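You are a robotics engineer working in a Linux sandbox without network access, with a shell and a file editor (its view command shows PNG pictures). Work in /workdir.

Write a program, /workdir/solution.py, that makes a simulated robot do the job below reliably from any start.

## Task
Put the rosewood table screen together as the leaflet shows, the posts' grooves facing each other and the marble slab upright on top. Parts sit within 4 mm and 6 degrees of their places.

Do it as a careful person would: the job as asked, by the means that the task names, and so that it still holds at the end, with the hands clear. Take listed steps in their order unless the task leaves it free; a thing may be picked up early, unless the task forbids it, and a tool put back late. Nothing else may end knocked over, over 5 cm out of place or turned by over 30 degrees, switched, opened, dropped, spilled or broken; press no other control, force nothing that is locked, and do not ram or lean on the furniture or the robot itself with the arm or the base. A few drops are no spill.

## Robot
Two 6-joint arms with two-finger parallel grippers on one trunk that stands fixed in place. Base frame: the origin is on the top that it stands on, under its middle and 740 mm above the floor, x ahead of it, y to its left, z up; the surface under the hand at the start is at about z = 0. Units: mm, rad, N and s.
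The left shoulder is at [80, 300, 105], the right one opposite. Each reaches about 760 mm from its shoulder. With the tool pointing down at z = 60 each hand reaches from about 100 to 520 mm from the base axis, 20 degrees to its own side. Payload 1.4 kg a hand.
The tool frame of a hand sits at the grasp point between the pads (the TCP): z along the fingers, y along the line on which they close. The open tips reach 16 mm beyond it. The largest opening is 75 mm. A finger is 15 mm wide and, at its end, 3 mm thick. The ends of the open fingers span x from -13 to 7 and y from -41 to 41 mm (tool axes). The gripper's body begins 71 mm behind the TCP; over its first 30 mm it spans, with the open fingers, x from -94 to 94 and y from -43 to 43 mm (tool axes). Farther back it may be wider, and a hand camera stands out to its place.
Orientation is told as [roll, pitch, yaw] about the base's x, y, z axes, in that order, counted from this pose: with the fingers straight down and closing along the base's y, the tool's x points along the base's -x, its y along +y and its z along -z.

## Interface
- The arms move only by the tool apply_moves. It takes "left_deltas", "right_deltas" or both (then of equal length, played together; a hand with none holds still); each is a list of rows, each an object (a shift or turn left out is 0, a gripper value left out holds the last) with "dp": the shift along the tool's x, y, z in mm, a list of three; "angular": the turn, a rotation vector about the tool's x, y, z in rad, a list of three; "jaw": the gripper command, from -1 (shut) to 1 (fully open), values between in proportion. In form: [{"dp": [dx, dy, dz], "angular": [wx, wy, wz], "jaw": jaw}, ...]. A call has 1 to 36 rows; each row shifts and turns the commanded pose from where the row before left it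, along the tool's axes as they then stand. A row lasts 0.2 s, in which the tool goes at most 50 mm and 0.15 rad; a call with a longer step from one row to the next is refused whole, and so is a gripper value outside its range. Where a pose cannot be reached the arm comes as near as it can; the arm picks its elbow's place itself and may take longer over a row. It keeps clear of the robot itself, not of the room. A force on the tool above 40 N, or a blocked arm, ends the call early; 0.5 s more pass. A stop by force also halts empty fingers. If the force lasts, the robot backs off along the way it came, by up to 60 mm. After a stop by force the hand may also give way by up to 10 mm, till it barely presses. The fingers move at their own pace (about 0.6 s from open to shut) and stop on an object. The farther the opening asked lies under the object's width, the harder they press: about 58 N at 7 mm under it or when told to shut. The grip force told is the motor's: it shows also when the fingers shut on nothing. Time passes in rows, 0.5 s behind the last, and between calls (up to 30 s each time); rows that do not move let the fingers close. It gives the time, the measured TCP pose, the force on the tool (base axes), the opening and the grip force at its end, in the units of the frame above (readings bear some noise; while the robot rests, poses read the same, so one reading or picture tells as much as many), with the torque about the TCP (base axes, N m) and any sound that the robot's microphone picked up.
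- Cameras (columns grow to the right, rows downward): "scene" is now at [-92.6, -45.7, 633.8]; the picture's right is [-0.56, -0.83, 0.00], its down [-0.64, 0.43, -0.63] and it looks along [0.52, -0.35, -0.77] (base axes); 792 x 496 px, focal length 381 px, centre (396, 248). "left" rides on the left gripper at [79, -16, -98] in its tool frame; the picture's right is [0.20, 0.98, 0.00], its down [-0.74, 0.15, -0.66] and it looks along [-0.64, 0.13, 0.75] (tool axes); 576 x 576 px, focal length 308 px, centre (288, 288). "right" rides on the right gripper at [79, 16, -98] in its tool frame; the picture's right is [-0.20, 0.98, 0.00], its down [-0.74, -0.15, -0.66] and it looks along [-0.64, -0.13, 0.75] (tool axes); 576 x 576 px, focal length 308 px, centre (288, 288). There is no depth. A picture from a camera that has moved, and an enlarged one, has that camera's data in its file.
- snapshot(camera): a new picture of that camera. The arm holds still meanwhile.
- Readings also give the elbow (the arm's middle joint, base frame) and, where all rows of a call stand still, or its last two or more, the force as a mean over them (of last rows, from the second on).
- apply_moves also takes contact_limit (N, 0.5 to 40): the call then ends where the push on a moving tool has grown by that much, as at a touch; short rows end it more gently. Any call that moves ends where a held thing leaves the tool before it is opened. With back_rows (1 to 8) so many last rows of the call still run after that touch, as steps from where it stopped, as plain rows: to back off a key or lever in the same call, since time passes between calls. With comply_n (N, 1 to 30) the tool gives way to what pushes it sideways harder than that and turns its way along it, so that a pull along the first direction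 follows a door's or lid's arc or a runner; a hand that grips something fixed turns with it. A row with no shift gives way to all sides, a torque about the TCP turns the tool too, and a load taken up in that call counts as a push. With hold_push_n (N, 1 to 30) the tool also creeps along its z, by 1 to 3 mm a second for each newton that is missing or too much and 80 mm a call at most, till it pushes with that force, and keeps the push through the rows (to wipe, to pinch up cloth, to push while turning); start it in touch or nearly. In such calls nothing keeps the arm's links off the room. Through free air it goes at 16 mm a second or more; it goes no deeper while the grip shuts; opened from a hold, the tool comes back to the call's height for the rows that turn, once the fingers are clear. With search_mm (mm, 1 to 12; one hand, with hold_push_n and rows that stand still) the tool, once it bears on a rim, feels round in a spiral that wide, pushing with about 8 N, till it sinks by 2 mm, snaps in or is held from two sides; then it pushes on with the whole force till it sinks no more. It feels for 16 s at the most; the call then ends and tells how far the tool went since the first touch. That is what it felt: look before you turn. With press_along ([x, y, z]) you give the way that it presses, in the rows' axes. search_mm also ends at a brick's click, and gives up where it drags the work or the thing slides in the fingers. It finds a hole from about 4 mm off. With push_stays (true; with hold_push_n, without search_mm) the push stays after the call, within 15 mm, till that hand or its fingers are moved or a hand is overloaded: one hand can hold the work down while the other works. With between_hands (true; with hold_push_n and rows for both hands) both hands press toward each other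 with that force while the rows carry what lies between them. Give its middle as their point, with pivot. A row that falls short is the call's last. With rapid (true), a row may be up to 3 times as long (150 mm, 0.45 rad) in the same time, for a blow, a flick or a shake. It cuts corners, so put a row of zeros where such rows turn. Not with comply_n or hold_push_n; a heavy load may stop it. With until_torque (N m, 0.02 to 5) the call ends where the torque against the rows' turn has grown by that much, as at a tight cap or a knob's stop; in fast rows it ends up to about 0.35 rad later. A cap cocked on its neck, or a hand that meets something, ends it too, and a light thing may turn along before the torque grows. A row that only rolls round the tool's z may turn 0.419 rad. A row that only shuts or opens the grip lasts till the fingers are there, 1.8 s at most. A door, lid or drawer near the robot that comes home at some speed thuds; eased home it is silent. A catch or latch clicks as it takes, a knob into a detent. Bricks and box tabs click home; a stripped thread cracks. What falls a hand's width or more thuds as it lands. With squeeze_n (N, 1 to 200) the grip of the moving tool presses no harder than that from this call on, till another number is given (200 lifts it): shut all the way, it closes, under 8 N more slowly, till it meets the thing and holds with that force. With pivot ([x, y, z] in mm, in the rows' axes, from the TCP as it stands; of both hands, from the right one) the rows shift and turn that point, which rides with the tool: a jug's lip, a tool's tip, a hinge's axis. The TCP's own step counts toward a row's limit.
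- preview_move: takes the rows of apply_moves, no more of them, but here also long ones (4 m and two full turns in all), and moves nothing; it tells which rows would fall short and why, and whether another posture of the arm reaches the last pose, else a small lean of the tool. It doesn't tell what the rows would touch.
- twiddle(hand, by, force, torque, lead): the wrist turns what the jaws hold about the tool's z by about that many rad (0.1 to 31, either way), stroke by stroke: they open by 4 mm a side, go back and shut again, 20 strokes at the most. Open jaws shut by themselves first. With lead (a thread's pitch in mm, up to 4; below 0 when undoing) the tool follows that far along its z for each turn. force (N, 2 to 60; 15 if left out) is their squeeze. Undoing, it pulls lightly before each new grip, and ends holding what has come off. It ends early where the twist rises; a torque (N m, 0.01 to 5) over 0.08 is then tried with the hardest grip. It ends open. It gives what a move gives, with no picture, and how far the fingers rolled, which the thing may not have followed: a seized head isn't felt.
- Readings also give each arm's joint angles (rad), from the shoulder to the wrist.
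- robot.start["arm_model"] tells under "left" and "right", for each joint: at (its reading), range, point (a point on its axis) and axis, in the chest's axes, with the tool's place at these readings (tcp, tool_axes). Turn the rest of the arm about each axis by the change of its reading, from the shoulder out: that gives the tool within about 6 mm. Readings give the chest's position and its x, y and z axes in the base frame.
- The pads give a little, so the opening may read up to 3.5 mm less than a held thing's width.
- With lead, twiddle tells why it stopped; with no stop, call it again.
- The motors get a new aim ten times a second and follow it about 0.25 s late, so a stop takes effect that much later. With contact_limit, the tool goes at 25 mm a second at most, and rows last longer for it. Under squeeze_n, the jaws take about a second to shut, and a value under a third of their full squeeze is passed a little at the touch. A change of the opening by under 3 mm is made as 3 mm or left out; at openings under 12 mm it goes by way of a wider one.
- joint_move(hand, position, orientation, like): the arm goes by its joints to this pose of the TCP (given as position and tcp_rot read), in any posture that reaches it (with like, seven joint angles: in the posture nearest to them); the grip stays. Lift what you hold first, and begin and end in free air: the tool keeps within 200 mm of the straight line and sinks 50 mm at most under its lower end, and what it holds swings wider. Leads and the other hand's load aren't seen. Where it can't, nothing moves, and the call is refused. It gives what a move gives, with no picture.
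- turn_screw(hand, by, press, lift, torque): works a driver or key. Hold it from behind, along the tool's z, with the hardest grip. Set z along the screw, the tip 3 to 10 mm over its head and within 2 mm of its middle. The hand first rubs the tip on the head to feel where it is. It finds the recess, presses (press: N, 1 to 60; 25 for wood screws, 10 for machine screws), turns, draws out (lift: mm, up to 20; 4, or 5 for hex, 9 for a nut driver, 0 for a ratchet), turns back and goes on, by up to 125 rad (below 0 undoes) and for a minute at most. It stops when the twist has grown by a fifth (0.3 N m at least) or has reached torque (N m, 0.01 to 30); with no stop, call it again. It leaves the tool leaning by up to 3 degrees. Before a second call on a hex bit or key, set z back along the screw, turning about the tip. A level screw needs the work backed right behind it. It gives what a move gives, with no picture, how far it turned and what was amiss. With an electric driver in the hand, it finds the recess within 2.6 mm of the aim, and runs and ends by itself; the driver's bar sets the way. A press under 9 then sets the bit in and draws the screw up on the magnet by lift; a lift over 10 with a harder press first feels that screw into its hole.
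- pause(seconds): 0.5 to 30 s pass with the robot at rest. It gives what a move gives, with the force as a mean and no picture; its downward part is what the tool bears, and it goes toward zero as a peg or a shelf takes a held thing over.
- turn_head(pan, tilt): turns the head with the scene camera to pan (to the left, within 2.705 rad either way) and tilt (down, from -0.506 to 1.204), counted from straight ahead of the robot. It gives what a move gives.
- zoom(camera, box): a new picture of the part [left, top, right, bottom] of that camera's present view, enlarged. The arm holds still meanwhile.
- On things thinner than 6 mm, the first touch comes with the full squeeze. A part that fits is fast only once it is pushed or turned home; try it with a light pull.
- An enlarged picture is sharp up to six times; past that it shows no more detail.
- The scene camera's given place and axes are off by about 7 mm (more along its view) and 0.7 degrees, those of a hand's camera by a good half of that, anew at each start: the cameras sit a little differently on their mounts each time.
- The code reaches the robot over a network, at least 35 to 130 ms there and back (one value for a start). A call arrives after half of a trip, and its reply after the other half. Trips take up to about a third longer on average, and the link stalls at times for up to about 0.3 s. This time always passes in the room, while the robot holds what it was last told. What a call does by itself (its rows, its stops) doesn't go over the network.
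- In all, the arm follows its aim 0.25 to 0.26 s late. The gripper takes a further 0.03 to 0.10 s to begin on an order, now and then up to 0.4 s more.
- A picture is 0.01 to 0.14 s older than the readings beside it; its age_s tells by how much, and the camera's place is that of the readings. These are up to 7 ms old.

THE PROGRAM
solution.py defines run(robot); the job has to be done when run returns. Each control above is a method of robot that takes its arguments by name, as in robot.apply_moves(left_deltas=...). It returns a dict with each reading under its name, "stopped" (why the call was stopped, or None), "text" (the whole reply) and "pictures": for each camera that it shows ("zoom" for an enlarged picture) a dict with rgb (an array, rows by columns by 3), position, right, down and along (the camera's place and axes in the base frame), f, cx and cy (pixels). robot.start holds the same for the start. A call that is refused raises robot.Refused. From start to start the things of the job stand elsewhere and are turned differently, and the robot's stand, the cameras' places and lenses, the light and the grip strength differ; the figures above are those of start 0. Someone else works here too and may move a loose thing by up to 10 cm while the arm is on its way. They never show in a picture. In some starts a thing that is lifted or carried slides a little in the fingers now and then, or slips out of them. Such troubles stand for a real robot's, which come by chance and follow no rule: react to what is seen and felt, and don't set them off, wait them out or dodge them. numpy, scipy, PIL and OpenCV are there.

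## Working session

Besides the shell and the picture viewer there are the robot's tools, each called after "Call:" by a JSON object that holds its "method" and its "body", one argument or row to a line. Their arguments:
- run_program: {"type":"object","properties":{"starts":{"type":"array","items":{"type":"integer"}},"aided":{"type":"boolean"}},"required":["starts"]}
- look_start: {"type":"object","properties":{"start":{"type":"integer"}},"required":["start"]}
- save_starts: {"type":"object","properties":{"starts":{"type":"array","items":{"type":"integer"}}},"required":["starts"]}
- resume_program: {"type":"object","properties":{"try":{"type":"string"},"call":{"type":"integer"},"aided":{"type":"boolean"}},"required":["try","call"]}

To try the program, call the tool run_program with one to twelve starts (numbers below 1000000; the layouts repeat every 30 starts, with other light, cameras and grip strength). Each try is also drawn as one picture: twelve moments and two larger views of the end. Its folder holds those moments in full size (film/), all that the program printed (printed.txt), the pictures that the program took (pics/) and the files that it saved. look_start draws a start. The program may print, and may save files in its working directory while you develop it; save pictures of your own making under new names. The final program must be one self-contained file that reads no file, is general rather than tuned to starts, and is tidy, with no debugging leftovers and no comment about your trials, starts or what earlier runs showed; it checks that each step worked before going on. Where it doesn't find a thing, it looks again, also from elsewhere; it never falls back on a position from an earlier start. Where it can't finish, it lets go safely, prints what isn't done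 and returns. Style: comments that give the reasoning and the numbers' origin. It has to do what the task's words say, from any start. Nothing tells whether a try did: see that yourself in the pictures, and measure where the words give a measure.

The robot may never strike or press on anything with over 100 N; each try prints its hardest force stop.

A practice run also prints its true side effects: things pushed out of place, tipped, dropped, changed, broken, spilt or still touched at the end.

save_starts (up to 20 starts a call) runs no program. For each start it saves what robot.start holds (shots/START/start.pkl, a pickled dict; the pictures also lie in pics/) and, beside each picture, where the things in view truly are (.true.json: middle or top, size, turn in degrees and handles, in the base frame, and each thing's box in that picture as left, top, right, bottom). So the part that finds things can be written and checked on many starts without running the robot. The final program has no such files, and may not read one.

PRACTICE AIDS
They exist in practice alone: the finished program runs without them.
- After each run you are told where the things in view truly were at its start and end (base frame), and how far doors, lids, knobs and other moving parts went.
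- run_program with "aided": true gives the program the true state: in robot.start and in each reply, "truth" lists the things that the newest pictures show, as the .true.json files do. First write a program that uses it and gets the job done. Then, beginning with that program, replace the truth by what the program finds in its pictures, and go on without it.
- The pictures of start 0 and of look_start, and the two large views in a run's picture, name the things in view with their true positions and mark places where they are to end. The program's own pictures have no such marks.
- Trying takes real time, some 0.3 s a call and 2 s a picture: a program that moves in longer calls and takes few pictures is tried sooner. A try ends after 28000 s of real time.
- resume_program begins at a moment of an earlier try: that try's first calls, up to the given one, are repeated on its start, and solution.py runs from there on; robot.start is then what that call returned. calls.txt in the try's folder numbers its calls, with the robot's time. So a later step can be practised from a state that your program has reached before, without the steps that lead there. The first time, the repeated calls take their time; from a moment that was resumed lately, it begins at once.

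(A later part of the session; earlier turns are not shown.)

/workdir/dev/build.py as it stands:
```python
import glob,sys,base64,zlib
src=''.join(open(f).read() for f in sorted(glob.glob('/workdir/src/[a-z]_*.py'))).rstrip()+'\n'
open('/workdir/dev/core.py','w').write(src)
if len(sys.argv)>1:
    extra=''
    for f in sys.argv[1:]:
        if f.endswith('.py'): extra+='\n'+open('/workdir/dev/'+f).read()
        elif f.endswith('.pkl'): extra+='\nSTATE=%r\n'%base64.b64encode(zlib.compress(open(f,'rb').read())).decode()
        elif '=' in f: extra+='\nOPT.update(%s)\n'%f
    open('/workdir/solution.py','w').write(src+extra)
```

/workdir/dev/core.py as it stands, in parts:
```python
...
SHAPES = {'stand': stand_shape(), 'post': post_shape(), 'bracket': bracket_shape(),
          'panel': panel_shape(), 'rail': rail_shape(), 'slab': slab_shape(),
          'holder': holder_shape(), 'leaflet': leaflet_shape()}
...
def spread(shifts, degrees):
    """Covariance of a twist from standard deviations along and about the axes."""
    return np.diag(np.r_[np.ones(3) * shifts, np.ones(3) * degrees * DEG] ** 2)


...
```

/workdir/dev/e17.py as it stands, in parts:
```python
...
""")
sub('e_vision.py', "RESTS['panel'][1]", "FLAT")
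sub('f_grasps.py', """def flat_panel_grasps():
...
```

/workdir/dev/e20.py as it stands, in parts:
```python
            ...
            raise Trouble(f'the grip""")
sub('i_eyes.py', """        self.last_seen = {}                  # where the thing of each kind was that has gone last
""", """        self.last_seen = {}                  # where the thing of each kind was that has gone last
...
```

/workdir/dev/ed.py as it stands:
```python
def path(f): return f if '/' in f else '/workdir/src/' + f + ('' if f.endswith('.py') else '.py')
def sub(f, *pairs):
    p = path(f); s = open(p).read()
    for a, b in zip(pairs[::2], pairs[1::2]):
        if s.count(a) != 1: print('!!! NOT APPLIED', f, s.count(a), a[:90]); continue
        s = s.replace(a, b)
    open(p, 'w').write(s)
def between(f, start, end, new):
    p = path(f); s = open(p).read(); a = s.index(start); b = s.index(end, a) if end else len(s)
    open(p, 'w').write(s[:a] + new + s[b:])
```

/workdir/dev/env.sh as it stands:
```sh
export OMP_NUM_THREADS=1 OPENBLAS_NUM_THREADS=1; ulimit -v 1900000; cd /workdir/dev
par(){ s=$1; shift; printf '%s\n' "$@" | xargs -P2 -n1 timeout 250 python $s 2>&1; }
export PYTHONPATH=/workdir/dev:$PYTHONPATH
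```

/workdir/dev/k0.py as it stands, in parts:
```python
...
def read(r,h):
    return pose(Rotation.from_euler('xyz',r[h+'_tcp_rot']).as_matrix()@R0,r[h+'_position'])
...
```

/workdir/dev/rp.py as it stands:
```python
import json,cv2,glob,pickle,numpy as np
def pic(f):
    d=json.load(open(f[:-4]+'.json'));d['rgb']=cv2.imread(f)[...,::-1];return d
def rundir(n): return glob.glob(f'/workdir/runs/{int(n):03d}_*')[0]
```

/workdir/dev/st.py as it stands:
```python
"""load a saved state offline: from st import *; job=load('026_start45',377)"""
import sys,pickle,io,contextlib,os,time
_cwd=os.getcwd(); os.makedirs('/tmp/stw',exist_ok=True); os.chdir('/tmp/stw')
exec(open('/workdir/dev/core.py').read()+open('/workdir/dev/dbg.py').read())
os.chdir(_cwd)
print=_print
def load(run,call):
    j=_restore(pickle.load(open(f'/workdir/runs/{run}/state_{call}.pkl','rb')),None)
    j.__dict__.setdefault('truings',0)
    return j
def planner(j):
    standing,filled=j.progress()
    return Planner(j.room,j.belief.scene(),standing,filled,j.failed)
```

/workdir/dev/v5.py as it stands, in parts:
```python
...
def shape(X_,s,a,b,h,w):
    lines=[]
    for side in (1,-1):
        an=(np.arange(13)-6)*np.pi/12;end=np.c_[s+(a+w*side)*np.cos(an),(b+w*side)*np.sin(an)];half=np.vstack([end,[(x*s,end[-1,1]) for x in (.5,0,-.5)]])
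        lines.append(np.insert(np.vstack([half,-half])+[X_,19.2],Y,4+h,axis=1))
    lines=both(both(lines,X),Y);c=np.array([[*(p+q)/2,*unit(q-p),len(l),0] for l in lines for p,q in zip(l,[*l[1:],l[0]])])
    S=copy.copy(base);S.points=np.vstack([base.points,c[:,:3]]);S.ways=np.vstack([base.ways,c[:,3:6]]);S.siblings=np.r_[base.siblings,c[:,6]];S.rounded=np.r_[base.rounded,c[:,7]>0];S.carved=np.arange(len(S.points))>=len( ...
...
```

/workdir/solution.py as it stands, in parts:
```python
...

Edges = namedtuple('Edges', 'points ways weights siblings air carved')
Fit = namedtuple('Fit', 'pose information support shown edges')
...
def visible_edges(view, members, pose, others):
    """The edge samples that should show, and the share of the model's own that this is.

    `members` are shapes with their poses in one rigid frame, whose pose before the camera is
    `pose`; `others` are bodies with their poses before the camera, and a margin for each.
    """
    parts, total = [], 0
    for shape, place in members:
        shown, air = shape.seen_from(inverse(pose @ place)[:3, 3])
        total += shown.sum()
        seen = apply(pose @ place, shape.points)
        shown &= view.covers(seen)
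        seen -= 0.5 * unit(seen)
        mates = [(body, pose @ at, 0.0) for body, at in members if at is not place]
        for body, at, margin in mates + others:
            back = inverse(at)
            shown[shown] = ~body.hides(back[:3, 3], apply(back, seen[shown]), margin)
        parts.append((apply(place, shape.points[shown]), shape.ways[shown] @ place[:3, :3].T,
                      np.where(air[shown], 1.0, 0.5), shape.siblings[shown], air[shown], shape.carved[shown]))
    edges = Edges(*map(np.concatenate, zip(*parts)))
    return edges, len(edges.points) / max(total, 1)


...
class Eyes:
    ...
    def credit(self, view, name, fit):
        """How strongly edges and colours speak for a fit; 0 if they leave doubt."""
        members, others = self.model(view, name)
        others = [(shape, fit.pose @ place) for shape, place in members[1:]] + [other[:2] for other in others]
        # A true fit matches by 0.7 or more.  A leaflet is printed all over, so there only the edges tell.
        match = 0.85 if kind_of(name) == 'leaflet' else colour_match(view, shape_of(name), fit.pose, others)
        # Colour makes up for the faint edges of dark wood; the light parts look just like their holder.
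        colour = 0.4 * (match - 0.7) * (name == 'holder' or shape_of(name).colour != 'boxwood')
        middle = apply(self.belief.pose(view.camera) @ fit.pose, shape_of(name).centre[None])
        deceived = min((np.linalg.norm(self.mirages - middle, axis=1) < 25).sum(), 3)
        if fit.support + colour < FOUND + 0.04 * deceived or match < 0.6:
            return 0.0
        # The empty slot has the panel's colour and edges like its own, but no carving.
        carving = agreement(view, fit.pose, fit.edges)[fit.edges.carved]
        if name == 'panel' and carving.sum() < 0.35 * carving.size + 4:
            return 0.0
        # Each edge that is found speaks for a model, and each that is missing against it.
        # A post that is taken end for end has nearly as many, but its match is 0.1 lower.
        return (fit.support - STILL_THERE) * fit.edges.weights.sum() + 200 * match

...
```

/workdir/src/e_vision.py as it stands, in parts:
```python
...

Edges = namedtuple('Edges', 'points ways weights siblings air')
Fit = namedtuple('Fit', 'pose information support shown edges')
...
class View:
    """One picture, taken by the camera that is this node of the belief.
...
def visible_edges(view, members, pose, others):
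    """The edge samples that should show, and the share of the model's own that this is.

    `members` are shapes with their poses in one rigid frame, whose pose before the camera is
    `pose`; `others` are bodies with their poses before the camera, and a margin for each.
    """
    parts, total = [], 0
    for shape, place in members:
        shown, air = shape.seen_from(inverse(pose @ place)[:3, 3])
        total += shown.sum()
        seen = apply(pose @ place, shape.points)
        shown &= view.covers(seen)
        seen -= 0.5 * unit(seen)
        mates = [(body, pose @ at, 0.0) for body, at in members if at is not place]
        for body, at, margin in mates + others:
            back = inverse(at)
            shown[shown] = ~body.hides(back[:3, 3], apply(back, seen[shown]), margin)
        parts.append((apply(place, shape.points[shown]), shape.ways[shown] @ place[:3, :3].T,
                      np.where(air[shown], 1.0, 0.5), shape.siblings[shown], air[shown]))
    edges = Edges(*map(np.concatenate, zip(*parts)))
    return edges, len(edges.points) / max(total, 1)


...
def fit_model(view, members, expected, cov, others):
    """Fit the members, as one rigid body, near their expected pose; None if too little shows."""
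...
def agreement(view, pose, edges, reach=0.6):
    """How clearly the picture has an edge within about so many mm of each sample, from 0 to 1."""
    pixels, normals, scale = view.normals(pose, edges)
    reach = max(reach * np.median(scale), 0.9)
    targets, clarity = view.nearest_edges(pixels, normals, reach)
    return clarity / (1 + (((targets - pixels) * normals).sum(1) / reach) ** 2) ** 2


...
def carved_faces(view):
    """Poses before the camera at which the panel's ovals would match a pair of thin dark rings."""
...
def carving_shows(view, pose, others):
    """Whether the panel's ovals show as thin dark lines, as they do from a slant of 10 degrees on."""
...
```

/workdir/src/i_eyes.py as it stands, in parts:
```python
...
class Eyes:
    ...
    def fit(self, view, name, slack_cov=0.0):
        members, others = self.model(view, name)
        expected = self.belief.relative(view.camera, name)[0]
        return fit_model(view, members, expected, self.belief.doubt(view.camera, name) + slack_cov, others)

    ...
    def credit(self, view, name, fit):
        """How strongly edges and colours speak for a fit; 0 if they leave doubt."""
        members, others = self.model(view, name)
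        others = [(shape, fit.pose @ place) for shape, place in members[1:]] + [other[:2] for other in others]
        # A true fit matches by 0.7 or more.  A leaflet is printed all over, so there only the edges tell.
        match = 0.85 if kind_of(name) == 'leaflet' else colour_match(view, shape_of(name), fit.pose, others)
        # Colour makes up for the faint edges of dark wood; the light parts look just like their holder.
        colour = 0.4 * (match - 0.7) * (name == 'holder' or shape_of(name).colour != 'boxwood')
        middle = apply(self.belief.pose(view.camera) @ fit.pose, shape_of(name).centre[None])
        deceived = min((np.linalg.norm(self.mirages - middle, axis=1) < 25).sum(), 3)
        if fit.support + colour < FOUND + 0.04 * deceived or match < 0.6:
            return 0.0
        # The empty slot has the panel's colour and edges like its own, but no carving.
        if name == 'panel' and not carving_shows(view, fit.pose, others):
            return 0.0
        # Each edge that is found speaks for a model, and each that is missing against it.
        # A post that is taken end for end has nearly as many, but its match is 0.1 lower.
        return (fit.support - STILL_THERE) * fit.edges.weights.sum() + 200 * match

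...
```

```bash
cd /workdir; cat src/j_job.py
```

```text
# ---------------------------------------------------------------------------------------------
# The job
# ---------------------------------------------------------------------------------------------

PRACTICE_VIEWS = 6
PUSH = 2.5             # N; enough to overcome the joints' friction and slide down a chamfer
TOUCH = 0.2            # N; a chamfer takes as much, which would swing the slab's far end 1.5 mm out over its post
GIVE = 1.5             # mm by which the arm then reads lower, though the part has not moved
# Where a peg that has landed on a rim is tried, and how widely it is rubbed there: (x, y, radius).
# A chamfer catches it from 1.5 mm off.
PEG_TRIES = ((0, 0, 1.6), (0, 0, 2.4), (0, 0, 3.2), (-3.5, 0, 2.4), (1.5, 3.5, 2.4), (1.5, -3.5, 2.4),
             (-2.5, 4.5, 2.4), (-2.5, -4.5, 2.4), (4.5, 0, 2.4), (-6.5, 0, 2.4))
# Rubbed on a post's top, a bar would only drag the post along, so it comes down anew: (off the post, across).
BAR_TRIES = ((1, 0), (1, 2), (1, -2), (3, 0), (3, 2.5), (3, -2.5), (5.5, 0), (2, 4.5), (2, -4.5), (8, 0))
# A bar has under 1 mm of play lengthwise, so it goes in one end first: slanted, and moved aside.
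# With this gap to the groove's floor, it may be 2 mm off either way before the shoulder lands on the
# post, or the tenon only grazes the groove's lip and pushes the post aside.
SLANT, END_GAP = 3.5 * DEG, 1.6
SPLAYED = 6.0          # mm between the posts' tops; a tenon beside its groove adds 9 or more
LEAN = spread([0.15, 0.15, 0.05], np.array([0.7, 0.7, 1.2]))    # of a post in its mortise
# Of the 4 mm and 6 degrees that the task allows, the rest is for the error of measuring.
SEATED, TRUE, SQUARE = 3.5, 2.5, 4.5 * DEG    # the slab is set true twice before less will do
MOST_STEPS, MOST_TROUBLES = 45, 12

# A place for a part: its pose in the parent's frame, how far above that it is let go, and the
# ways from there into free air for the laden hand and for the open one.
Spot = namedtuple('Spot', 'parent pose drop laden_way open_way')
# A stretch of the way down: poses of the hand, the leading point in the tool frame, how far that
# point may be left above its goal, and the (step, sways) to be tried if it is left higher; these are
# twists about the point, and with no sways the way is gone again.  The arm is braced for a `touch`.
# A step that has helped is kept, until a stage begins `afresh`.
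Stage = namedtuple('Stage', 'way point allowed tries touch afresh', defaults=[0.0, False])


class Job:
    def __init__(self, robot):
        self.robot, self.belief = robot, Belief()
        self.arms = {side: Arm(robot, self.belief, side) for side in SIDES}
        self.eyes = Eyes(robot, self.belief, self.arms)
        self.room = self.working = None
        self.practised, self.failed = set(), []
        self.steps = self.stand_moves = self.truings = self.troubles = 0

    # ----- Getting about

    def space(self, side):
        return self.room.space(side, bodies_of(self.belief.scene()))

    def skin(self, side):
        """The hand as it is now, with what it holds."""
        held = [apply(self.belief.local[name], shape_of(name).skin) for name in self.belief.family(side)[1:]]
        return np.vstack([hand_skin(side, round(self.arms[side].opening())), *held])

    def go(self, side, q):
        for _ in range(3):
            if self.arms[side].travel(self.space(side), q, self.skin(side), (ROOMY, 12.0, 6.0)):
                return
            self.arms[side].rear()
        raise Trouble(f'the {side} arm finds no free way')

    def use(self, side):
        """Only one arm is out at a time."""
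        if self.working not in (None, side):
            self.go(self.working, self.room.parked[self.working])
        self.working = side

    def wake(self):
        """Draw both arms in, out of the head camera's way."""
        parked, reach = {}, []
        for side, arm in self.arms.items():
            start = arm.joints()
            parked[side] = np.r_[start[0], PARKED[1:]]
            reach += [apply(pose, body.corners) for q in (start, parked[side])
                      for body, pose in NOMINAL[side].bodies(q, WIDEST)]
            # Up first: the hand may start right behind the slab.
            arm.swing([start - [0, 0.3, 0, 0, 0, 0], parked[side]])
            self.eyes.mount(side)
        self.room = Room(self.belief, parked, np.vstack(reach))

    def withdraw(self):
        """From wherever the working arm is: set down what it holds, back out and draw it in."""
        if self.working is None:
            return
        side, belief = self.working, self.belief
        arm = self.arms[side]
        for name in belief.family(side)[1:]:
            if arm.opening() > 3.0:
                self.set_down(arm)
            self.eyes.forget(name)
        belief.load[side] = NO_LOAD
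        if arm.squeezing:
            arm.set_opening(min(arm.opening() + 12, WIDEST))
        self.back_out(arm)
        self.use(None)

    def set_down(self, arm):
        """Lower the hand until it or its load meets something: straight down, or else by the shoulder."""
        space, skin, drops = self.space(arm.side), self.skin(arm.side), np.arange(0, 400, 2.0)
        plumb = space.arm.joints(shift(z=-drops) @ arm.pose(), planning=False)
        for way in (plumb, arm.joints() + np.outer(drops / 400, [0, 1, 0, 0, 0, 0])):
            way = way[np.logical_and.accumulate(slack(way) > 0)]
            free = space.clear(apply(space.arm.tool(way), skin), 0.5)
            if not free.all():
                return arm.follow(way[:free.argmin() + 1:2])

    def back_out(self, arm):
        space, skin = self.space(arm.side), self.skin(arm.side)
        for _ in range(4):
            if space.clear(apply(arm.pose(), skin), ROOMY):
                return
            way = space.way_out(arm.pose(), skin)
            if way is not None:
                return arm.line(along(way, arm.pose()), 5.0)
            arm.rear()

    # ----- Finding things

    def take_stock(self):
        """Check what is known and find what is missing: with the head's camera, then with a hand's."""
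        self.eyes.review()
        self.eyes.survey()
        if 'stand' in self.belief.parent or 'holder' in self.belief.parent:
            self.room.widen(self.belief.scene())
            self.look_round()
        if lacking := self.eyes.lacking():
            if self.troubles % 2:
                self.eyes.forget_loose_parts()
            raise Trouble(f"not found: {', '.join(lacking)}")
        if 'panel' in self.eyes.on_table():
            self.eyes.ground_panel()
        self.room.widen(self.belief.scene())
        self.use(None)
        for side, arm in self.arms.items():
            if (q := self.room.farther_out(side)) is not self.room.parked[side]:
                self.room.parked[side] = q
                arm.swing([q])
        if self.top_bar():
            self.inspect()

    def look_round(self):
        """Look into the head camera's blind spots, beginning where a thing was last, or near the others."""
        table = np.mgrid[0:600:30, -630:631:30, 5:6].reshape(3, -1).T.astype(float)
        table = table[inside(self.room.limits, table)]
        known = self.belief.pose('stand' if 'stand' in self.belief.parent else 'holder')[:3, 3]
        worth = 0.1 + self.eyes.hidden(table)
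        for looks in range(7):
            if not self.eyes.lacking():
                return
            last = self.eyes.last_seen.get(kind_of(self.eyes.lacking()[0]))
            middle, reach = (known, 200) if last is None or looks > 2 else (last, 70)
            near, options = np.exp(-np.linalg.norm(table - middle, axis=1) / reach), []
            for side in SIDES:
                q = self.free_postures(side)
                options.append((side, q, self.eyes.in_sight(side, q, table) @ (near * worth)))
            if side := self.peek(options):
                worth[self.eyes.in_sight(side, self.arms[side].joints()[None], table)[0]] *= 0.25

    def free_postures(self, side):
        """Random postures with the hand pointing down and so clear that the arm's errors do not matter."""
        random, space, found = np.random.default_rng(self.troubles), self.space(side), []
        for _ in range(15):
            q = random.uniform(JOINT_LOW + 0.2, JOINT_HIGH - 0.2, (10000, 6))
            tools = NOMINAL[side].tool(q)
            q = q[(tools[:, 2, 2] < -0.4) & (np.abs(tools[:, 2, 3] - 180) < 80)
                  & (np.abs(NOMINAL[side].joints(tools) - q).max(1) < 1e-6)]
            found.append(q[space.fits(q, hand_skin(side, WIDEST)[::9], 45.0)])
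        return np.vstack(found)

    def peek(self, options):
        """Look from the best posture that can be got to, of (side, postures, merits); tells the side."""
        for side, postures, merits in sorted(options, key=lambda option: -option[2].max(initial=-np.inf)):
            self.use(side)
            space, skin = self.space(side), hand_skin(side, WIDEST)
            if any(self.arms[side].travel(space, q, skin, (35.0, ROOMY)) for q in postures[np.argsort(-merits)[:20]]):
                self.eyes.glance(side)
                return side
        return None

    def practise(self, side):
        """Look at the stand or the holder from very different postures, to learn the arm's errors."""
        q = self.free_postures(side)
        marks = np.array([self.belief.pose(name)[:3, 3] + 20 * UP for name in ('stand', 'holder')])
        q = q[self.eyes.in_sight(side, q, marks).any(1)]
        chosen = [WORKING_POSTURE]
        for _ in range(min(PRACTICE_VIEWS, len(q))):
            chosen.append(q[np.min([np.linalg.norm(q - other, axis=1) for other in chosen], 0).argmax()])
        del chosen[0]
        while chosen:
            here = self.arms[side].joints()
            nearest = chosen.pop(np.argmin([np.linalg.norm(here - other) for other in chosen]))
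            self.peek([(side, q, -np.linalg.norm(q - nearest, axis=1))])
        self.practised.add(side)

    def must_see(self, side, names, extras=()):
        """Look with the hand's camera; what is not there, nor for the head's camera, is lost."""
        seen = self.eyes.look(side, [*extras, *names])
        for name in names:
            if seen[name] is False or seen[name] is None and self.belief.parent[name] is None:
                if not self.eyes.look('scene', [name])[name] and seen[name] is False:
                    if self.belief.parent[name] != side:
                        self.eyes.refute(name)
                    raise Trouble(f'the {name} is not where it was')

    # ----- Handling

    def grip(self, move, spot):
        name, side, grasp = move[:3]
        arm, belief = self.arms[side], self.belief
        names = [spot.parent, name] if spot.parent else [name]
        if name == 'panel':
            belief.relabel(name, min(PANEL_TURNS, key=lambda turned: gap(belief.local[name] @ turned, spot.pose)[1]))
        # Of a thin part that lies flat the fingers get only the upper edge, unless they touch the table.
        flat = kind_of(name) in TOPPLING and abs(belief.pose(name)[2, Y]) > 0.7
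        on_part, way = inverse(belief.pose(name)) @ shift(z=-TIP_CLEAR * flat) @ move.hand, spot.open_way

        def hand(back=0.0):
            return shift(*back * unit(way[0])) @ belief.pose(name) @ on_part

        arm.set_opening(grasp.opening)
        self.go(side, arm.joints_for(along(way, hand())[-1]))
        self.must_see(side, names)
        arm.line([*along(way, hand())[-2::-1], hand(22.0)], 10.0)
        self.must_see(side, names)
        arm.settle(hand(RUN_UP), way[0], 1.2)
        arm.line(hand())
        if np.linalg.norm(arm.miss(hand())) > 2.0:
            arm.learn(hand())
            arm.line(hand())
            if np.linalg.norm(arm.miss(hand())) > 6.0:
                raise Trouble(f'the hand does not get to the {name}')
        arm.set_opening(0.0)
        if not holds(arm, grasp):
            if belief.parent[name] is None and arm.opening() < 3.0:
                self.eyes.refute(name)
            raise Trouble(f'the grip on the {name} is {arm.opening():.0f} mm wide')
        belief.hand_over(name, side, grasp.pose)

    def lift(self, move, spot):
        """Take the held part straight up out of the spot, and on into free air."""
        name, side = move[:2]
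        arm, belief = self.arms[side], self.belief
        belief.load[side] = WEIGHTS[kind_of(name)], belief.local[name][:3] @ [*shape_of(name).centre, 1]
        entry = entry_of(name, belief.pose(spot.parent) @ spot.pose, spot.parent == 'stand')
        start, way = arm.pose(), belief.pose(name)[:3, Z] if spot.parent == 'holder' else UP    # it may lean there
        lifted = shift(*way * (max(entry[2, 3] - belief.pose(name)[2, 3], 0) + 3)) @ start
        arm.line([start, lifted])
        if spot.parent == 'stand' and any(self.eyes.has_risen(camera, 'stand') for camera in (side, 'scene')):
            arm.line(start)
            self.let_go(move, spot)
            raise Trouble(f'the {name} sticks in the stand')
        arm.line(along(spot.laden_way, lifted), 8.0)
        self.must_see(side, [name])

    def rub(self, arm, hand, point, hop, sways):
        """Rub a part that has stopped short, with a light push straight down.

        The `sways` are three twists about the point, in the base's axes; the first two go round
        in an ellipse.  Friction would hold the part back, so it gets to a new place by a `hop`.
        """
        here = shift(z=-arm.miss(hand, point)[2]) @ hand
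        if hop:
            arm.line([shift(z=6) @ arm.pose(), shift(z=6) @ here, here])
        angles = np.linspace(0, 3 * np.pi, 16)
        ease = np.minimum(1, np.minimum(angles, angles[::-1]) / 1.5)
        motions = (ease * [np.cos(angles), np.sin(angles), np.sin(angles * 5 / 3)]).T @ sways
        arm.line([about(here[:3] @ [*point, 1], motion) @ here for motion in motions], CREEP, PUSH, point)
        # The soft wrist makes the push, which is weak and askew unless the joints before it keep their place.
        if abs(arm.miss(here, point)[2]) < 2:
            arm.learn(here, 0.7 * (np.arange(6) < 3))

    def lower(self, arm, stages):
        """Creep down through the stages, until the part stops short and no try helps."""
        aside = np.eye(4)
        for way, point, allowed, tries, touch, afresh in stages:
            first = aside = np.eye(4) if afresh else aside
            arm.line(aside @ way, CREEP, touch, point)
            tries, least, give = list(tries), -arm.miss(aside @ way[-1], point)[2], 0.0
            while (short := give - arm.miss(aside @ way[-1], point)[2]) > allowed:
                if short < least - 2:    # it has begun to sink
                    least = short
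                    arm.line(aside @ way[-1])
                elif tries:
                    step, sways = tries.pop(0)
                    aside = about(way[-1][:3] @ [*point, 1], step) @ first
                    if sways is None:
                        arm.line(aside @ way, CREEP, touch, point)
< truncated lines 287-322 >
...s = BAR_TRIES[:4 if name == 'slab' else None]
        stages = [Stage(way, held[:3] @ [end * TENON_X, 0, 0, 1], 2.8,
                        [(y * sideways - x * end * lengthwise, None) for x, y in tries], TOUCH)
                  for way, end, sideways in (([over, first], near, across),
                                             ([home, second], -near, across - near * yaw / (2 * TENON_X)))]
        # In the grooves it can only bind, like a drawer; then it is rocked.
        rocks = [(np.zeros(6), size * np.array([across, pitch * DEG, roll * DEG / 2])) for size in (2.0, 3.0, 4.0)]
        # An end that has missed its groove just pushes the post aside; swung across, it snaps in.
        swings = np.interp(np.arange(33), [0, 6, 18, 28, 32], [0, 3.5, -3.5, 1.5, 0]) / TENON_X
        swung = mouths @ shift(z=np.linspace(-9, -18, 33)) @ turn(Z, swings)
        stages.append(Stage(swung @ inverse(held), foot, 5.0, rocks))
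        down = descent(shift(z=spot.drop) @ hand, foot, depth - 18 - spot.drop, rocks)
        return over, [*stages, down[0]._replace(afresh=True), *down[1:]]

    def posts(self):
        return [name for name in self.belief.family('stand') if kind_of(name) == 'post']

    def top_bar(self):
        """The bar that was put in last, in a list; an empty list if there is none."""
        return [name for name in BARS if self.belief.parent.get(name) == 'stand'][-1:]

    def post_tops(self):
        """The floors of the grooves at their mouths, in the stand's frame."""
        return np.array([self.belief.local[post][:3] @ [POST_X - GROOVE_X, 0, POST_LENGTH, 1] for post in self.posts()])

    def splayed(self):
        return np.abs(self.post_tops()[:, X]).sum() > 2 * GROOVE_X + SPLAYED

    def unsettle(self, bars=()):
        """Whatever has touched the posts may have tipped or righted them, and shifted the bars."""
        for seat, name in self.progress()[0].items():
            if name in self.posts():
                self.belief.put(name, 'stand', SEATS[seat], LEAN)
            elif name in bars:
                pose = min(SEATS[seat] @ BOTH_WAYS, key=lambda pose: gap(pose, self.belief.local[name])[1])
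                self.belief.put(name, 'stand', pose, self.eyes.freedoms(name)[0])

    def broadside(self, space):
        """Free postures from which a hand's camera sees the frame from its broad side, and their merits."""
        side = space.arm.side
        half, aside, down, roll = np.mgrid[0:181:180, -70:71:10, 20:61:10, 0:360:15].reshape(4, -1) * DEG
        far = np.array([[230], [280], [330]])
        # The frame is to fill the upper half of the picture, over the fingers.
        cameras = (self.belief.pose('stand') @ shift(z=95) @ turn(Z, half + aside) @ turn(X, -90 * DEG - down)
                   @ turn(Z, roll) @ shift(z=-far) @ turn(X, -18 * DEG))
        q = space.arm.joints(cameras @ inverse(self.eyes.mounts[side])).reshape(-1, 6)
        good = space.fits(q, hand_skin(side, WIDEST)[::9], 35.0) & (slack(q) > 0.1)
        return side, q[good], (np.cos(aside) * np.cos(down) - np.abs(far - 290) / 1000).ravel()[good]

    def overhead(self, side, point):
        """Free postures from which a hand's camera sees a point; best steeply and from 200 mm."""
        q = self.free_postures(side)
        q = q[self.eyes.in_sight(side, q, point[None])[:, 0]]
        rays = (self.belief.linkage(side).tool(q) @ self.eyes.mounts[side])[:, :3, 3] - point
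        return side, q, unit(rays)[:, Z] - np.abs(np.linalg.norm(rays, axis=1) - 200) / 300

    def prove_groove(self, name):
        """Find which way a standing post faces; with a hand's camera too, if the head's leaves doubt."""
        self.use(None)
        scores = self.eyes.notches('scene', name)
        if np.diff(np.sort(scores))[-1] < 0.3:
            top = self.belief.pose(name)[:3, 3] + POST_LENGTH * UP
            if side := self.peek([self.overhead(side, top) for side in sorted(self.practised)]):
                scores += self.eyes.notches(side, name)
        self.belief.relabel(name, turn(Z, (scores + [0.1, 0, 0, 0]).argmax() * 90 * DEG))
        self.eyes.unproven.remove(name)

    def inspect(self):
        """Measure the posts and the top bar with a hand's camera too: the head may see them only end on."""
        names = [*self.posts(), *self.top_bar()]
        self.unsettle(names)
        if side := self.peek([self.broadside(self.space(side)) for side in sorted(self.practised)]):
            self.eyes.measure(side, names)
        self.use(None)
        self.eyes.measure('scene', names)

    def witness(self, side, names):
        """Look with the resting hand's camera at the frame and at what the working hand holds over it."""
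        things = {name: self.belief.pose(name) for name in self.belief.things()}
        arm, space, skin = self.arms[side], self.room.space(side, bodies_of(things), False), hand_skin(side, WIDEST)
        _, postures, merits = self.broadside(space)
        for q in postures[np.argsort(-merits)[:20]]:
            if corners := space.route(arm.joints(), q, skin, 35.0):
                try:
                    arm.swing(corners)
                    if self.eyes.look(side, ['stand'])['stand']:
                        self.eyes.measure(side, names)
                finally:
                    arm.travel(space, self.room.parked[side], skin, (35.0, ROOMY, 6.0))
                return

    def put(self, move, spot):
        """Carry the held part to a spot and let it down; tells whether it went home."""
        name, side = move[:2]
        arm, belief = self.arms[side], self.belief
        names = [name, spot.parent] if spot.parent else [name]
        posts = self.posts() if spot.parent == 'stand' and kind_of(name) in BARS else []
        if posts:
            self.unsettle()
            self.eyes.look('scene', [*posts, 'stand'])

        def entry():
            pose = entry_of(name, belief.pose(spot.parent) @ spot.pose, spot.parent == 'stand')
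            return pose @ inverse(belief.local[name])

        def line_up():
            over, stages = self.way_down(name, spot)
            arm.settle(over, UP, 1.0 if spot.parent else 2.0, stages[0].point)

        self.go(side, arm.joints_for(along(spot.laden_way, entry())[-1]))
        self.must_see(side, names, posts)
        arm.line([*along(spot.laden_way, entry())[-2::-1], shift(z=6) @ entry()], 8.0)
        if spot.parent or kind_of(name) in TOPPLING:
            self.must_see(side, names, posts)
            line_up()
            # The hand's camera judges distance along its view poorly; the head's looks across it.
            self.eyes.look('scene', names)
        if name == 'slab' and posts:    # it hides its foot from the one camera, and the hand does from the other
            self.witness(SIDES[1 - SIDES.index(side)], [*posts, name])
        self.must_see(side, names, posts)
        if posts and self.top_bar() and self.splayed():
            raise Trouble('the posts are splayed')
        line_up()
        self.lower(arm, self.way_down(name, spot)[1])
        # Once it is well in, it is let go even if it binds: it sinks by itself, or can be pressed later.
        height = (belief.pose(name) - belief.pose(spot.parent) @ spot.pose)[2, 3]
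        return height < max(depth_of(name, spot) - (14.0 if posts else 7.5), 4.0)

    def let_go(self, move, spot):
        name, side, grasp = move[:3]
        arm, belief = self.arms[side], self.belief
        belief.load[side], end = NO_LOAD, arm.pose()
        arm.line(end)    # takes the push off
        belief.put(name, spot.parent, spot.pose, spread(0.2, 0.2))
        belief.loosen(name, 0.1 * self.eyes.freedoms(name)[0])
        arm.set_opening(grasp.opening)
        arm.line(shift(*20 * unit(spot.open_way[0])) @ end)
        arm.line(along(spot.open_way, end), 8.0)
        self.must_see(side, [spot.parent, name] if spot.parent else [name])

    def is_in(self, name, spot):
        """Whether a held part is so far down in a spot that it can only be drawn straight out."""
        if spot.parent not in self.belief.parent:
            return False
        *aside, height = (self.belief.pose(name) - self.belief.pose(spot.parent) @ spot.pose)[:3, 3]
        return np.hypot(*aside) < 12 and height < depth_of(name, spot)

    def carry(self, move, source, target):
        """Take the held part to the target; if it will not go in, back to where it came from."""
        arm, at = self.arms[move.side], source
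        for spot in [target] * (5 if move.name == 'slab' else 2) + [source]:
            try:
                if at:
                    self.lift(move, at)
                else:
                    self.back_out(arm)
                at = None
                if spot.parent in (None, *self.belief.parent):
                    at = spot
                    if self.put(move, spot):
                        break
                    print(f'The {move.name} does not go home.')
            except Trouble as trouble:
                if not holds(arm, move.grasp):
                    raise
                print(f'Trouble: {trouble}.')
                at = at if at and self.is_in(move.name, at) else None
        else:
            raise Trouble(f'the {move.name} can be put nowhere')
        self.let_go(move, spot)
        if spot is source:
            raise Trouble(f'the {move.name} had to be put back')

    def true_up(self, move, target):
        """Slide the slab over its seat, which takes rail and posts along, and press it down."""
        self.truings += 1
        stages = self.way_down('slab', target)[1]
        self.arms[move.side].line(stages[-1].way)
        self.lower(self.arms[move.side], [stages[-1]._replace(tries=stages[2].tries)])
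        self.let_go(move, target)

    def drag(self, move, target):
        """Slide the stand with its parts to the target."""
        arm, belief = self.arms[move.side], self.belief
        start = belief.pose('stand')
        way = np.concatenate([start[None], straight(start, target.pose, 20, 0.1)]) @ inverse(belief.local['stand'])
        try:
            arm.line(np.concatenate([shift(z=1) @ way, way[-1:]]), 6.0)
        finally:
            pose = belief.pose('stand')
            pose = shift(*pose[:2, 3]) @ turn(Z, np.arctan2(pose[1, 0], pose[0, 0]))
            belief.put('stand', None, pose, on_table('stand', pose, 4, 3))
        self.let_go(move, target._replace(pose=pose))

    # ----- The whole

    def progress(self):
        """Which part stands in which seat, and which of these seats are done."""
        standing, filled, parts = {}, set(), self.belief.family('stand')[1:]
        for name in parts:
            pose, kind = self.belief.local[name], kind_of(name)
            seat = min((seat for seat in SEATS if kind_of(seat) == kind), key=lambda seat: gap(SEATS[seat], pose)[0])
            standing[seat] = name
            middle, near = shift(*shape_of(name).centre), TRUE if kind == 'slab' and self.truings < 2 else SEATED
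            home = any(np.less(gap(SEATS[seat] @ symmetry @ middle, pose @ middle), (near, SQUARE)).all()
                       for symmetry in SYMMETRIES[kind])
            # A panel or rail that stands a little high is pressed down by the next bar.
            if name in self.top_bar():
                home = (home or name != 'slab' and pose[2, 3] < SEATS[seat][2, 3] + 12) and not self.splayed()
            elif kind != 'bracket' and self.top_bar():
                home = True    # the top bar cannot be home without them being so
            if home:
                filled.add(seat)
        return standing, filled

    def undone(self):
        return [seat for seat in SEATS if seat not in self.progress()[1]]

    def step(self):
        """Plan the next move from what is believed now and make it; tells the seat that it was for."""
        for name in sorted(self.eyes.unproven.intersection(self.posts())):
            self.prove_groove(name)
        belief, (standing, filled) = self.belief, self.progress()
        self.steps += 1
        move = Planner(self.room, belief.scene(), standing, filled, self.failed).next_move(self.stand_moves < 4)
        if move is None:
            self.eyes.forget_loose_parts()
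            self.failed.clear()
            raise Trouble('no way is found to go on')
        self.use(move.side)
        if move.side not in self.practised:
            return self.practise(move.side)
        origin, parent = belief.parent[move.name], 'stand' if move.seat else None
        source = Spot(origin, inverse(belief.pose(origin)) @ move.hand @ inverse(move.grasp.pose), 0, *move.ways[1::-1])
        target = Spot(parent, inverse(belief.pose(parent)) @ move.goal, move.drop, *move.ways[2:])
        self.stand_moves += move.name == 'stand'
        # A grasp that has led to trouble costs more, as do those like it; after twice, others get their turn.
        self.failed.append((move.name, move.side, move.grasp))
        self.grip(move, source)
        if move.name == 'stand' and standing:
            self.drag(move, target)
        elif move.name == 'slab' and origin == 'stand' and not self.splayed():
            self.true_up(move, target)
        else:
            self.carry(move, source, target)
        self.failed.pop()
        return move.seat

    def work(self):
        """Step by step; after each bar and after any trouble, draw back and see how things stand."""
        while self.troubles < MOST_TROUBLES:
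            try:
                self.withdraw()
                self.take_stock()
                if not self.undone() or self.steps >= MOST_STEPS:
                    return
                while self.undone() and not self.eyes.lacking() and self.steps < MOST_STEPS:
                    if self.step() in BARS:
                        break
            except (Trouble, self.robot.Refused) as trouble:
                self.troubles += 1
                print(f'Trouble: {trouble}.')


def along(way, pose):
    """The pose moved to each corner of a way."""
    return shift(*way.T) @ pose


def depth_of(name, spot):
    """How far a part goes into a spot."""
    return {None: 0.0, 'holder': SLOT_DEPTH, 'stand': TRAVEL.get(kind_of(name))}[spot.parent]


def descent(hand, point, height, tries=()):
    """Stages from this height down to a pose of the hand, and a little beyond.

    The arm is so soft that an aim even a whole stage below a touch presses with under 10 N.
    """
    heights = np.linspace(height, -2.5, int(max(height + 2.5, 0) / 15) + 2)[1:]
    return [Stage([shift(z=z) @ hand], point, 5.0, tries) for z in heights]


def holds(arm, grasp):
    """The pads give by up to 3.5 mm."""
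    return -3.5 < arm.opening() - grasp.width < 2.0


def run(robot):
    job = Job(robot)
    try:
        job.wake()
        job.work()
        job.withdraw()
    except Trouble as trouble:
        print(f'Trouble: {trouble}.')
    print(f"Not done: {', '.join(job.undone())}." if job.undone() else 'The screen is put together.')
```

```bash
cd /workdir/dev; . ./env.sh; python build.py final; cp -r ../src src_bak19; cat > cv2.py <<'EOF'
from st import *
from rp import pic
import glob,re
for run,lo,hi in [('053_start154',500,530),('053_start155',415,440),('053_start156',495,515),('052_start152',540,560),('053_start150',480,520),('053_start151',470,510)]:
    for fn in sorted(glob.glob(f'/workdir/runs/{run}/pics/*_zoom.png')):
        n=int(fn.split('/')[-1].split('_')[0])
        if not lo<=n<=hi: continue
        p=pic(fn); v=View('x camera',p,np.array([1,1,1.]))
        out=[]
        for pose in carved_faces(v):
            f=fit_model(v,[(SHAPES['panel'],np.eye(4))],pose,spread(3,2),[])
            if f: out.append((round(f.support,2),bool(carving_shows(v,f.pose,[]))))
        if out: print(run,n,out,flush=True)
EOF
python cv2.py
```

```text
Traceback (most recent call last):
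  File "/workdir/dev/cv2.py", line 1, in <module>
    from st import *
  File "/workdir/dev/st.py", line 4, in <module>
    exec(open('/workdir/dev/core.py').read()+open('/workdir/dev/dbg.py').read())
    ~~~~^^^^^^^^^^^^^^^^^^^^^^^^^^^^^^^^^^^^^^^^^^^^^^^^^^^^^^^^^^^^^^^^^^^^^^^^
  File "<string>", line 21, in <module>
  File "/workdir/dev/cv2.py", line 8, in <module>
    p=pic(fn); v=View('x camera',p,np.array([1,1,1.]))
  File "/workdir/dev/rp.py", line 3, in pic
    d=json.load(open(f[:-4]+'.json'));d['rgb']=cv2.imread(f)[...,::-1];return d
                                               ^^^^^^^^^^
AttributeError: module 'cv2' has no attribute 'imread' (consider renaming '/workdir/dev/cv2.py' if it has the same name as a library you intended to import)
```

```bash
cd /workdir/dev; . ./env.sh; mv cv2.py carv2.py; rm -rf __pycache__/cv2*; python carv2.py
```

```text
053_start154 511 [(np.float64(0.53), True), (np.float64(0.39), True)]
053_start154 512 [(np.float64(0.54), True), (np.float64(0.39), True)]
053_start154 522 [(np.float64(0.53), True), (np.float64(0.35), True)]
053_start154 523 [(np.float64(0.66), True), (np.float64(0.3), True)]
053_start154 528 [(np.float64(0.64), True)]
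053_start154 530 [(np.float64(0.43), False), (np.float64(0.82), True)]
053_start155 421 [(np.float64(0.64), True), (np.float64(0.49), True)]
053_start155 428 [(np.float64(0.61), True), (np.float64(0.46), True)]
053_start155 430 [(np.float64(0.56), True), (np.float64(0.43), True)]
053_start155 431 [(np.float64(0.6), True), (np.float64(0.46), True)]
053_start155 436 [(np.float64(0.6), True)]
053_start155 438 [(np.float64(0.6), True)]
053_start156 507 [(np.float64(0.68), True), (np.float64(0.39), True)]
053_start156 508 [(np.float64(0.68), True), (np.float64(0.39), True)]
053_start156 515 [(np.float64(0.59), True)]
052_start152 543 [(np.float64(0.6), True), (np.float64(0.36), True)]
052_start152 552 [(np.float64(0.62), True), (np.float64(0.34), True)]
052_start152 555 [(np.float64(0.61), True), (np.float64(0.35), True)]
052_start152 560 [(np.float64(0.48), True)]
053_start150 497 [(np.float64(0.7), True), (np.float64(0.4), False)]
053_start150 504 [(np.float64(0.67), True), (np.float64(0.34), True)]
053_start150 506 [(np.float64(0.7), True), (np.float64(0.38), False)]
053_start150 507 [(np.float64(0.68), True), (np.float64(0.35), True)]
053_start151 481 [(np.float64(0.53), True), (np.float64(0.54), True)]
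053_start151 488 [(np.float64(0.5), True), (np.float64(0.45), True)]
053_start151 490 [(np.float64(0.52), True), (np.float64(0.48), True)]
053_start151 491 [(np.float64(0.52), True), (np.float64(0.47), True)]
053_start151 496 [(np.float64(0.56), True)]
053_start151 498 [(np.float64(0.65), True)]
```

```bash
cd /workdir/dev; . ./env.sh; python - <<'EOF'
from ed import *
sub('e_vision.py', "'points ways weights siblings air'", "'points ways weights siblings air carved'")
sub('e_vision.py', "shape.siblings[shown], air[shown]))", "shape.siblings[shown], air[shown], shape.carved[shown]))")
sub('i_eyes.py', '''        if name == 'panel' and not carving_shows(view, fit.pose, others):
''', '''        carving = agreement(view, fit.pose, fit.edges)[fit.edges.carved]
        if name == 'panel' and (carving.sum() < 0.35 * carving.size or not carving_shows(view, fit.pose, others)):
''')
EOF
awk 'length>120{print FILENAME": "FNR}' ../src/*.py; rm -rf src_bak19; cp -r ../src src_bak19; python build.py dbg.py maxtroubles=12; python -c "import ast;ast.parse(open('/workdir/solution.py').read())"
```

```text
(no output)
```

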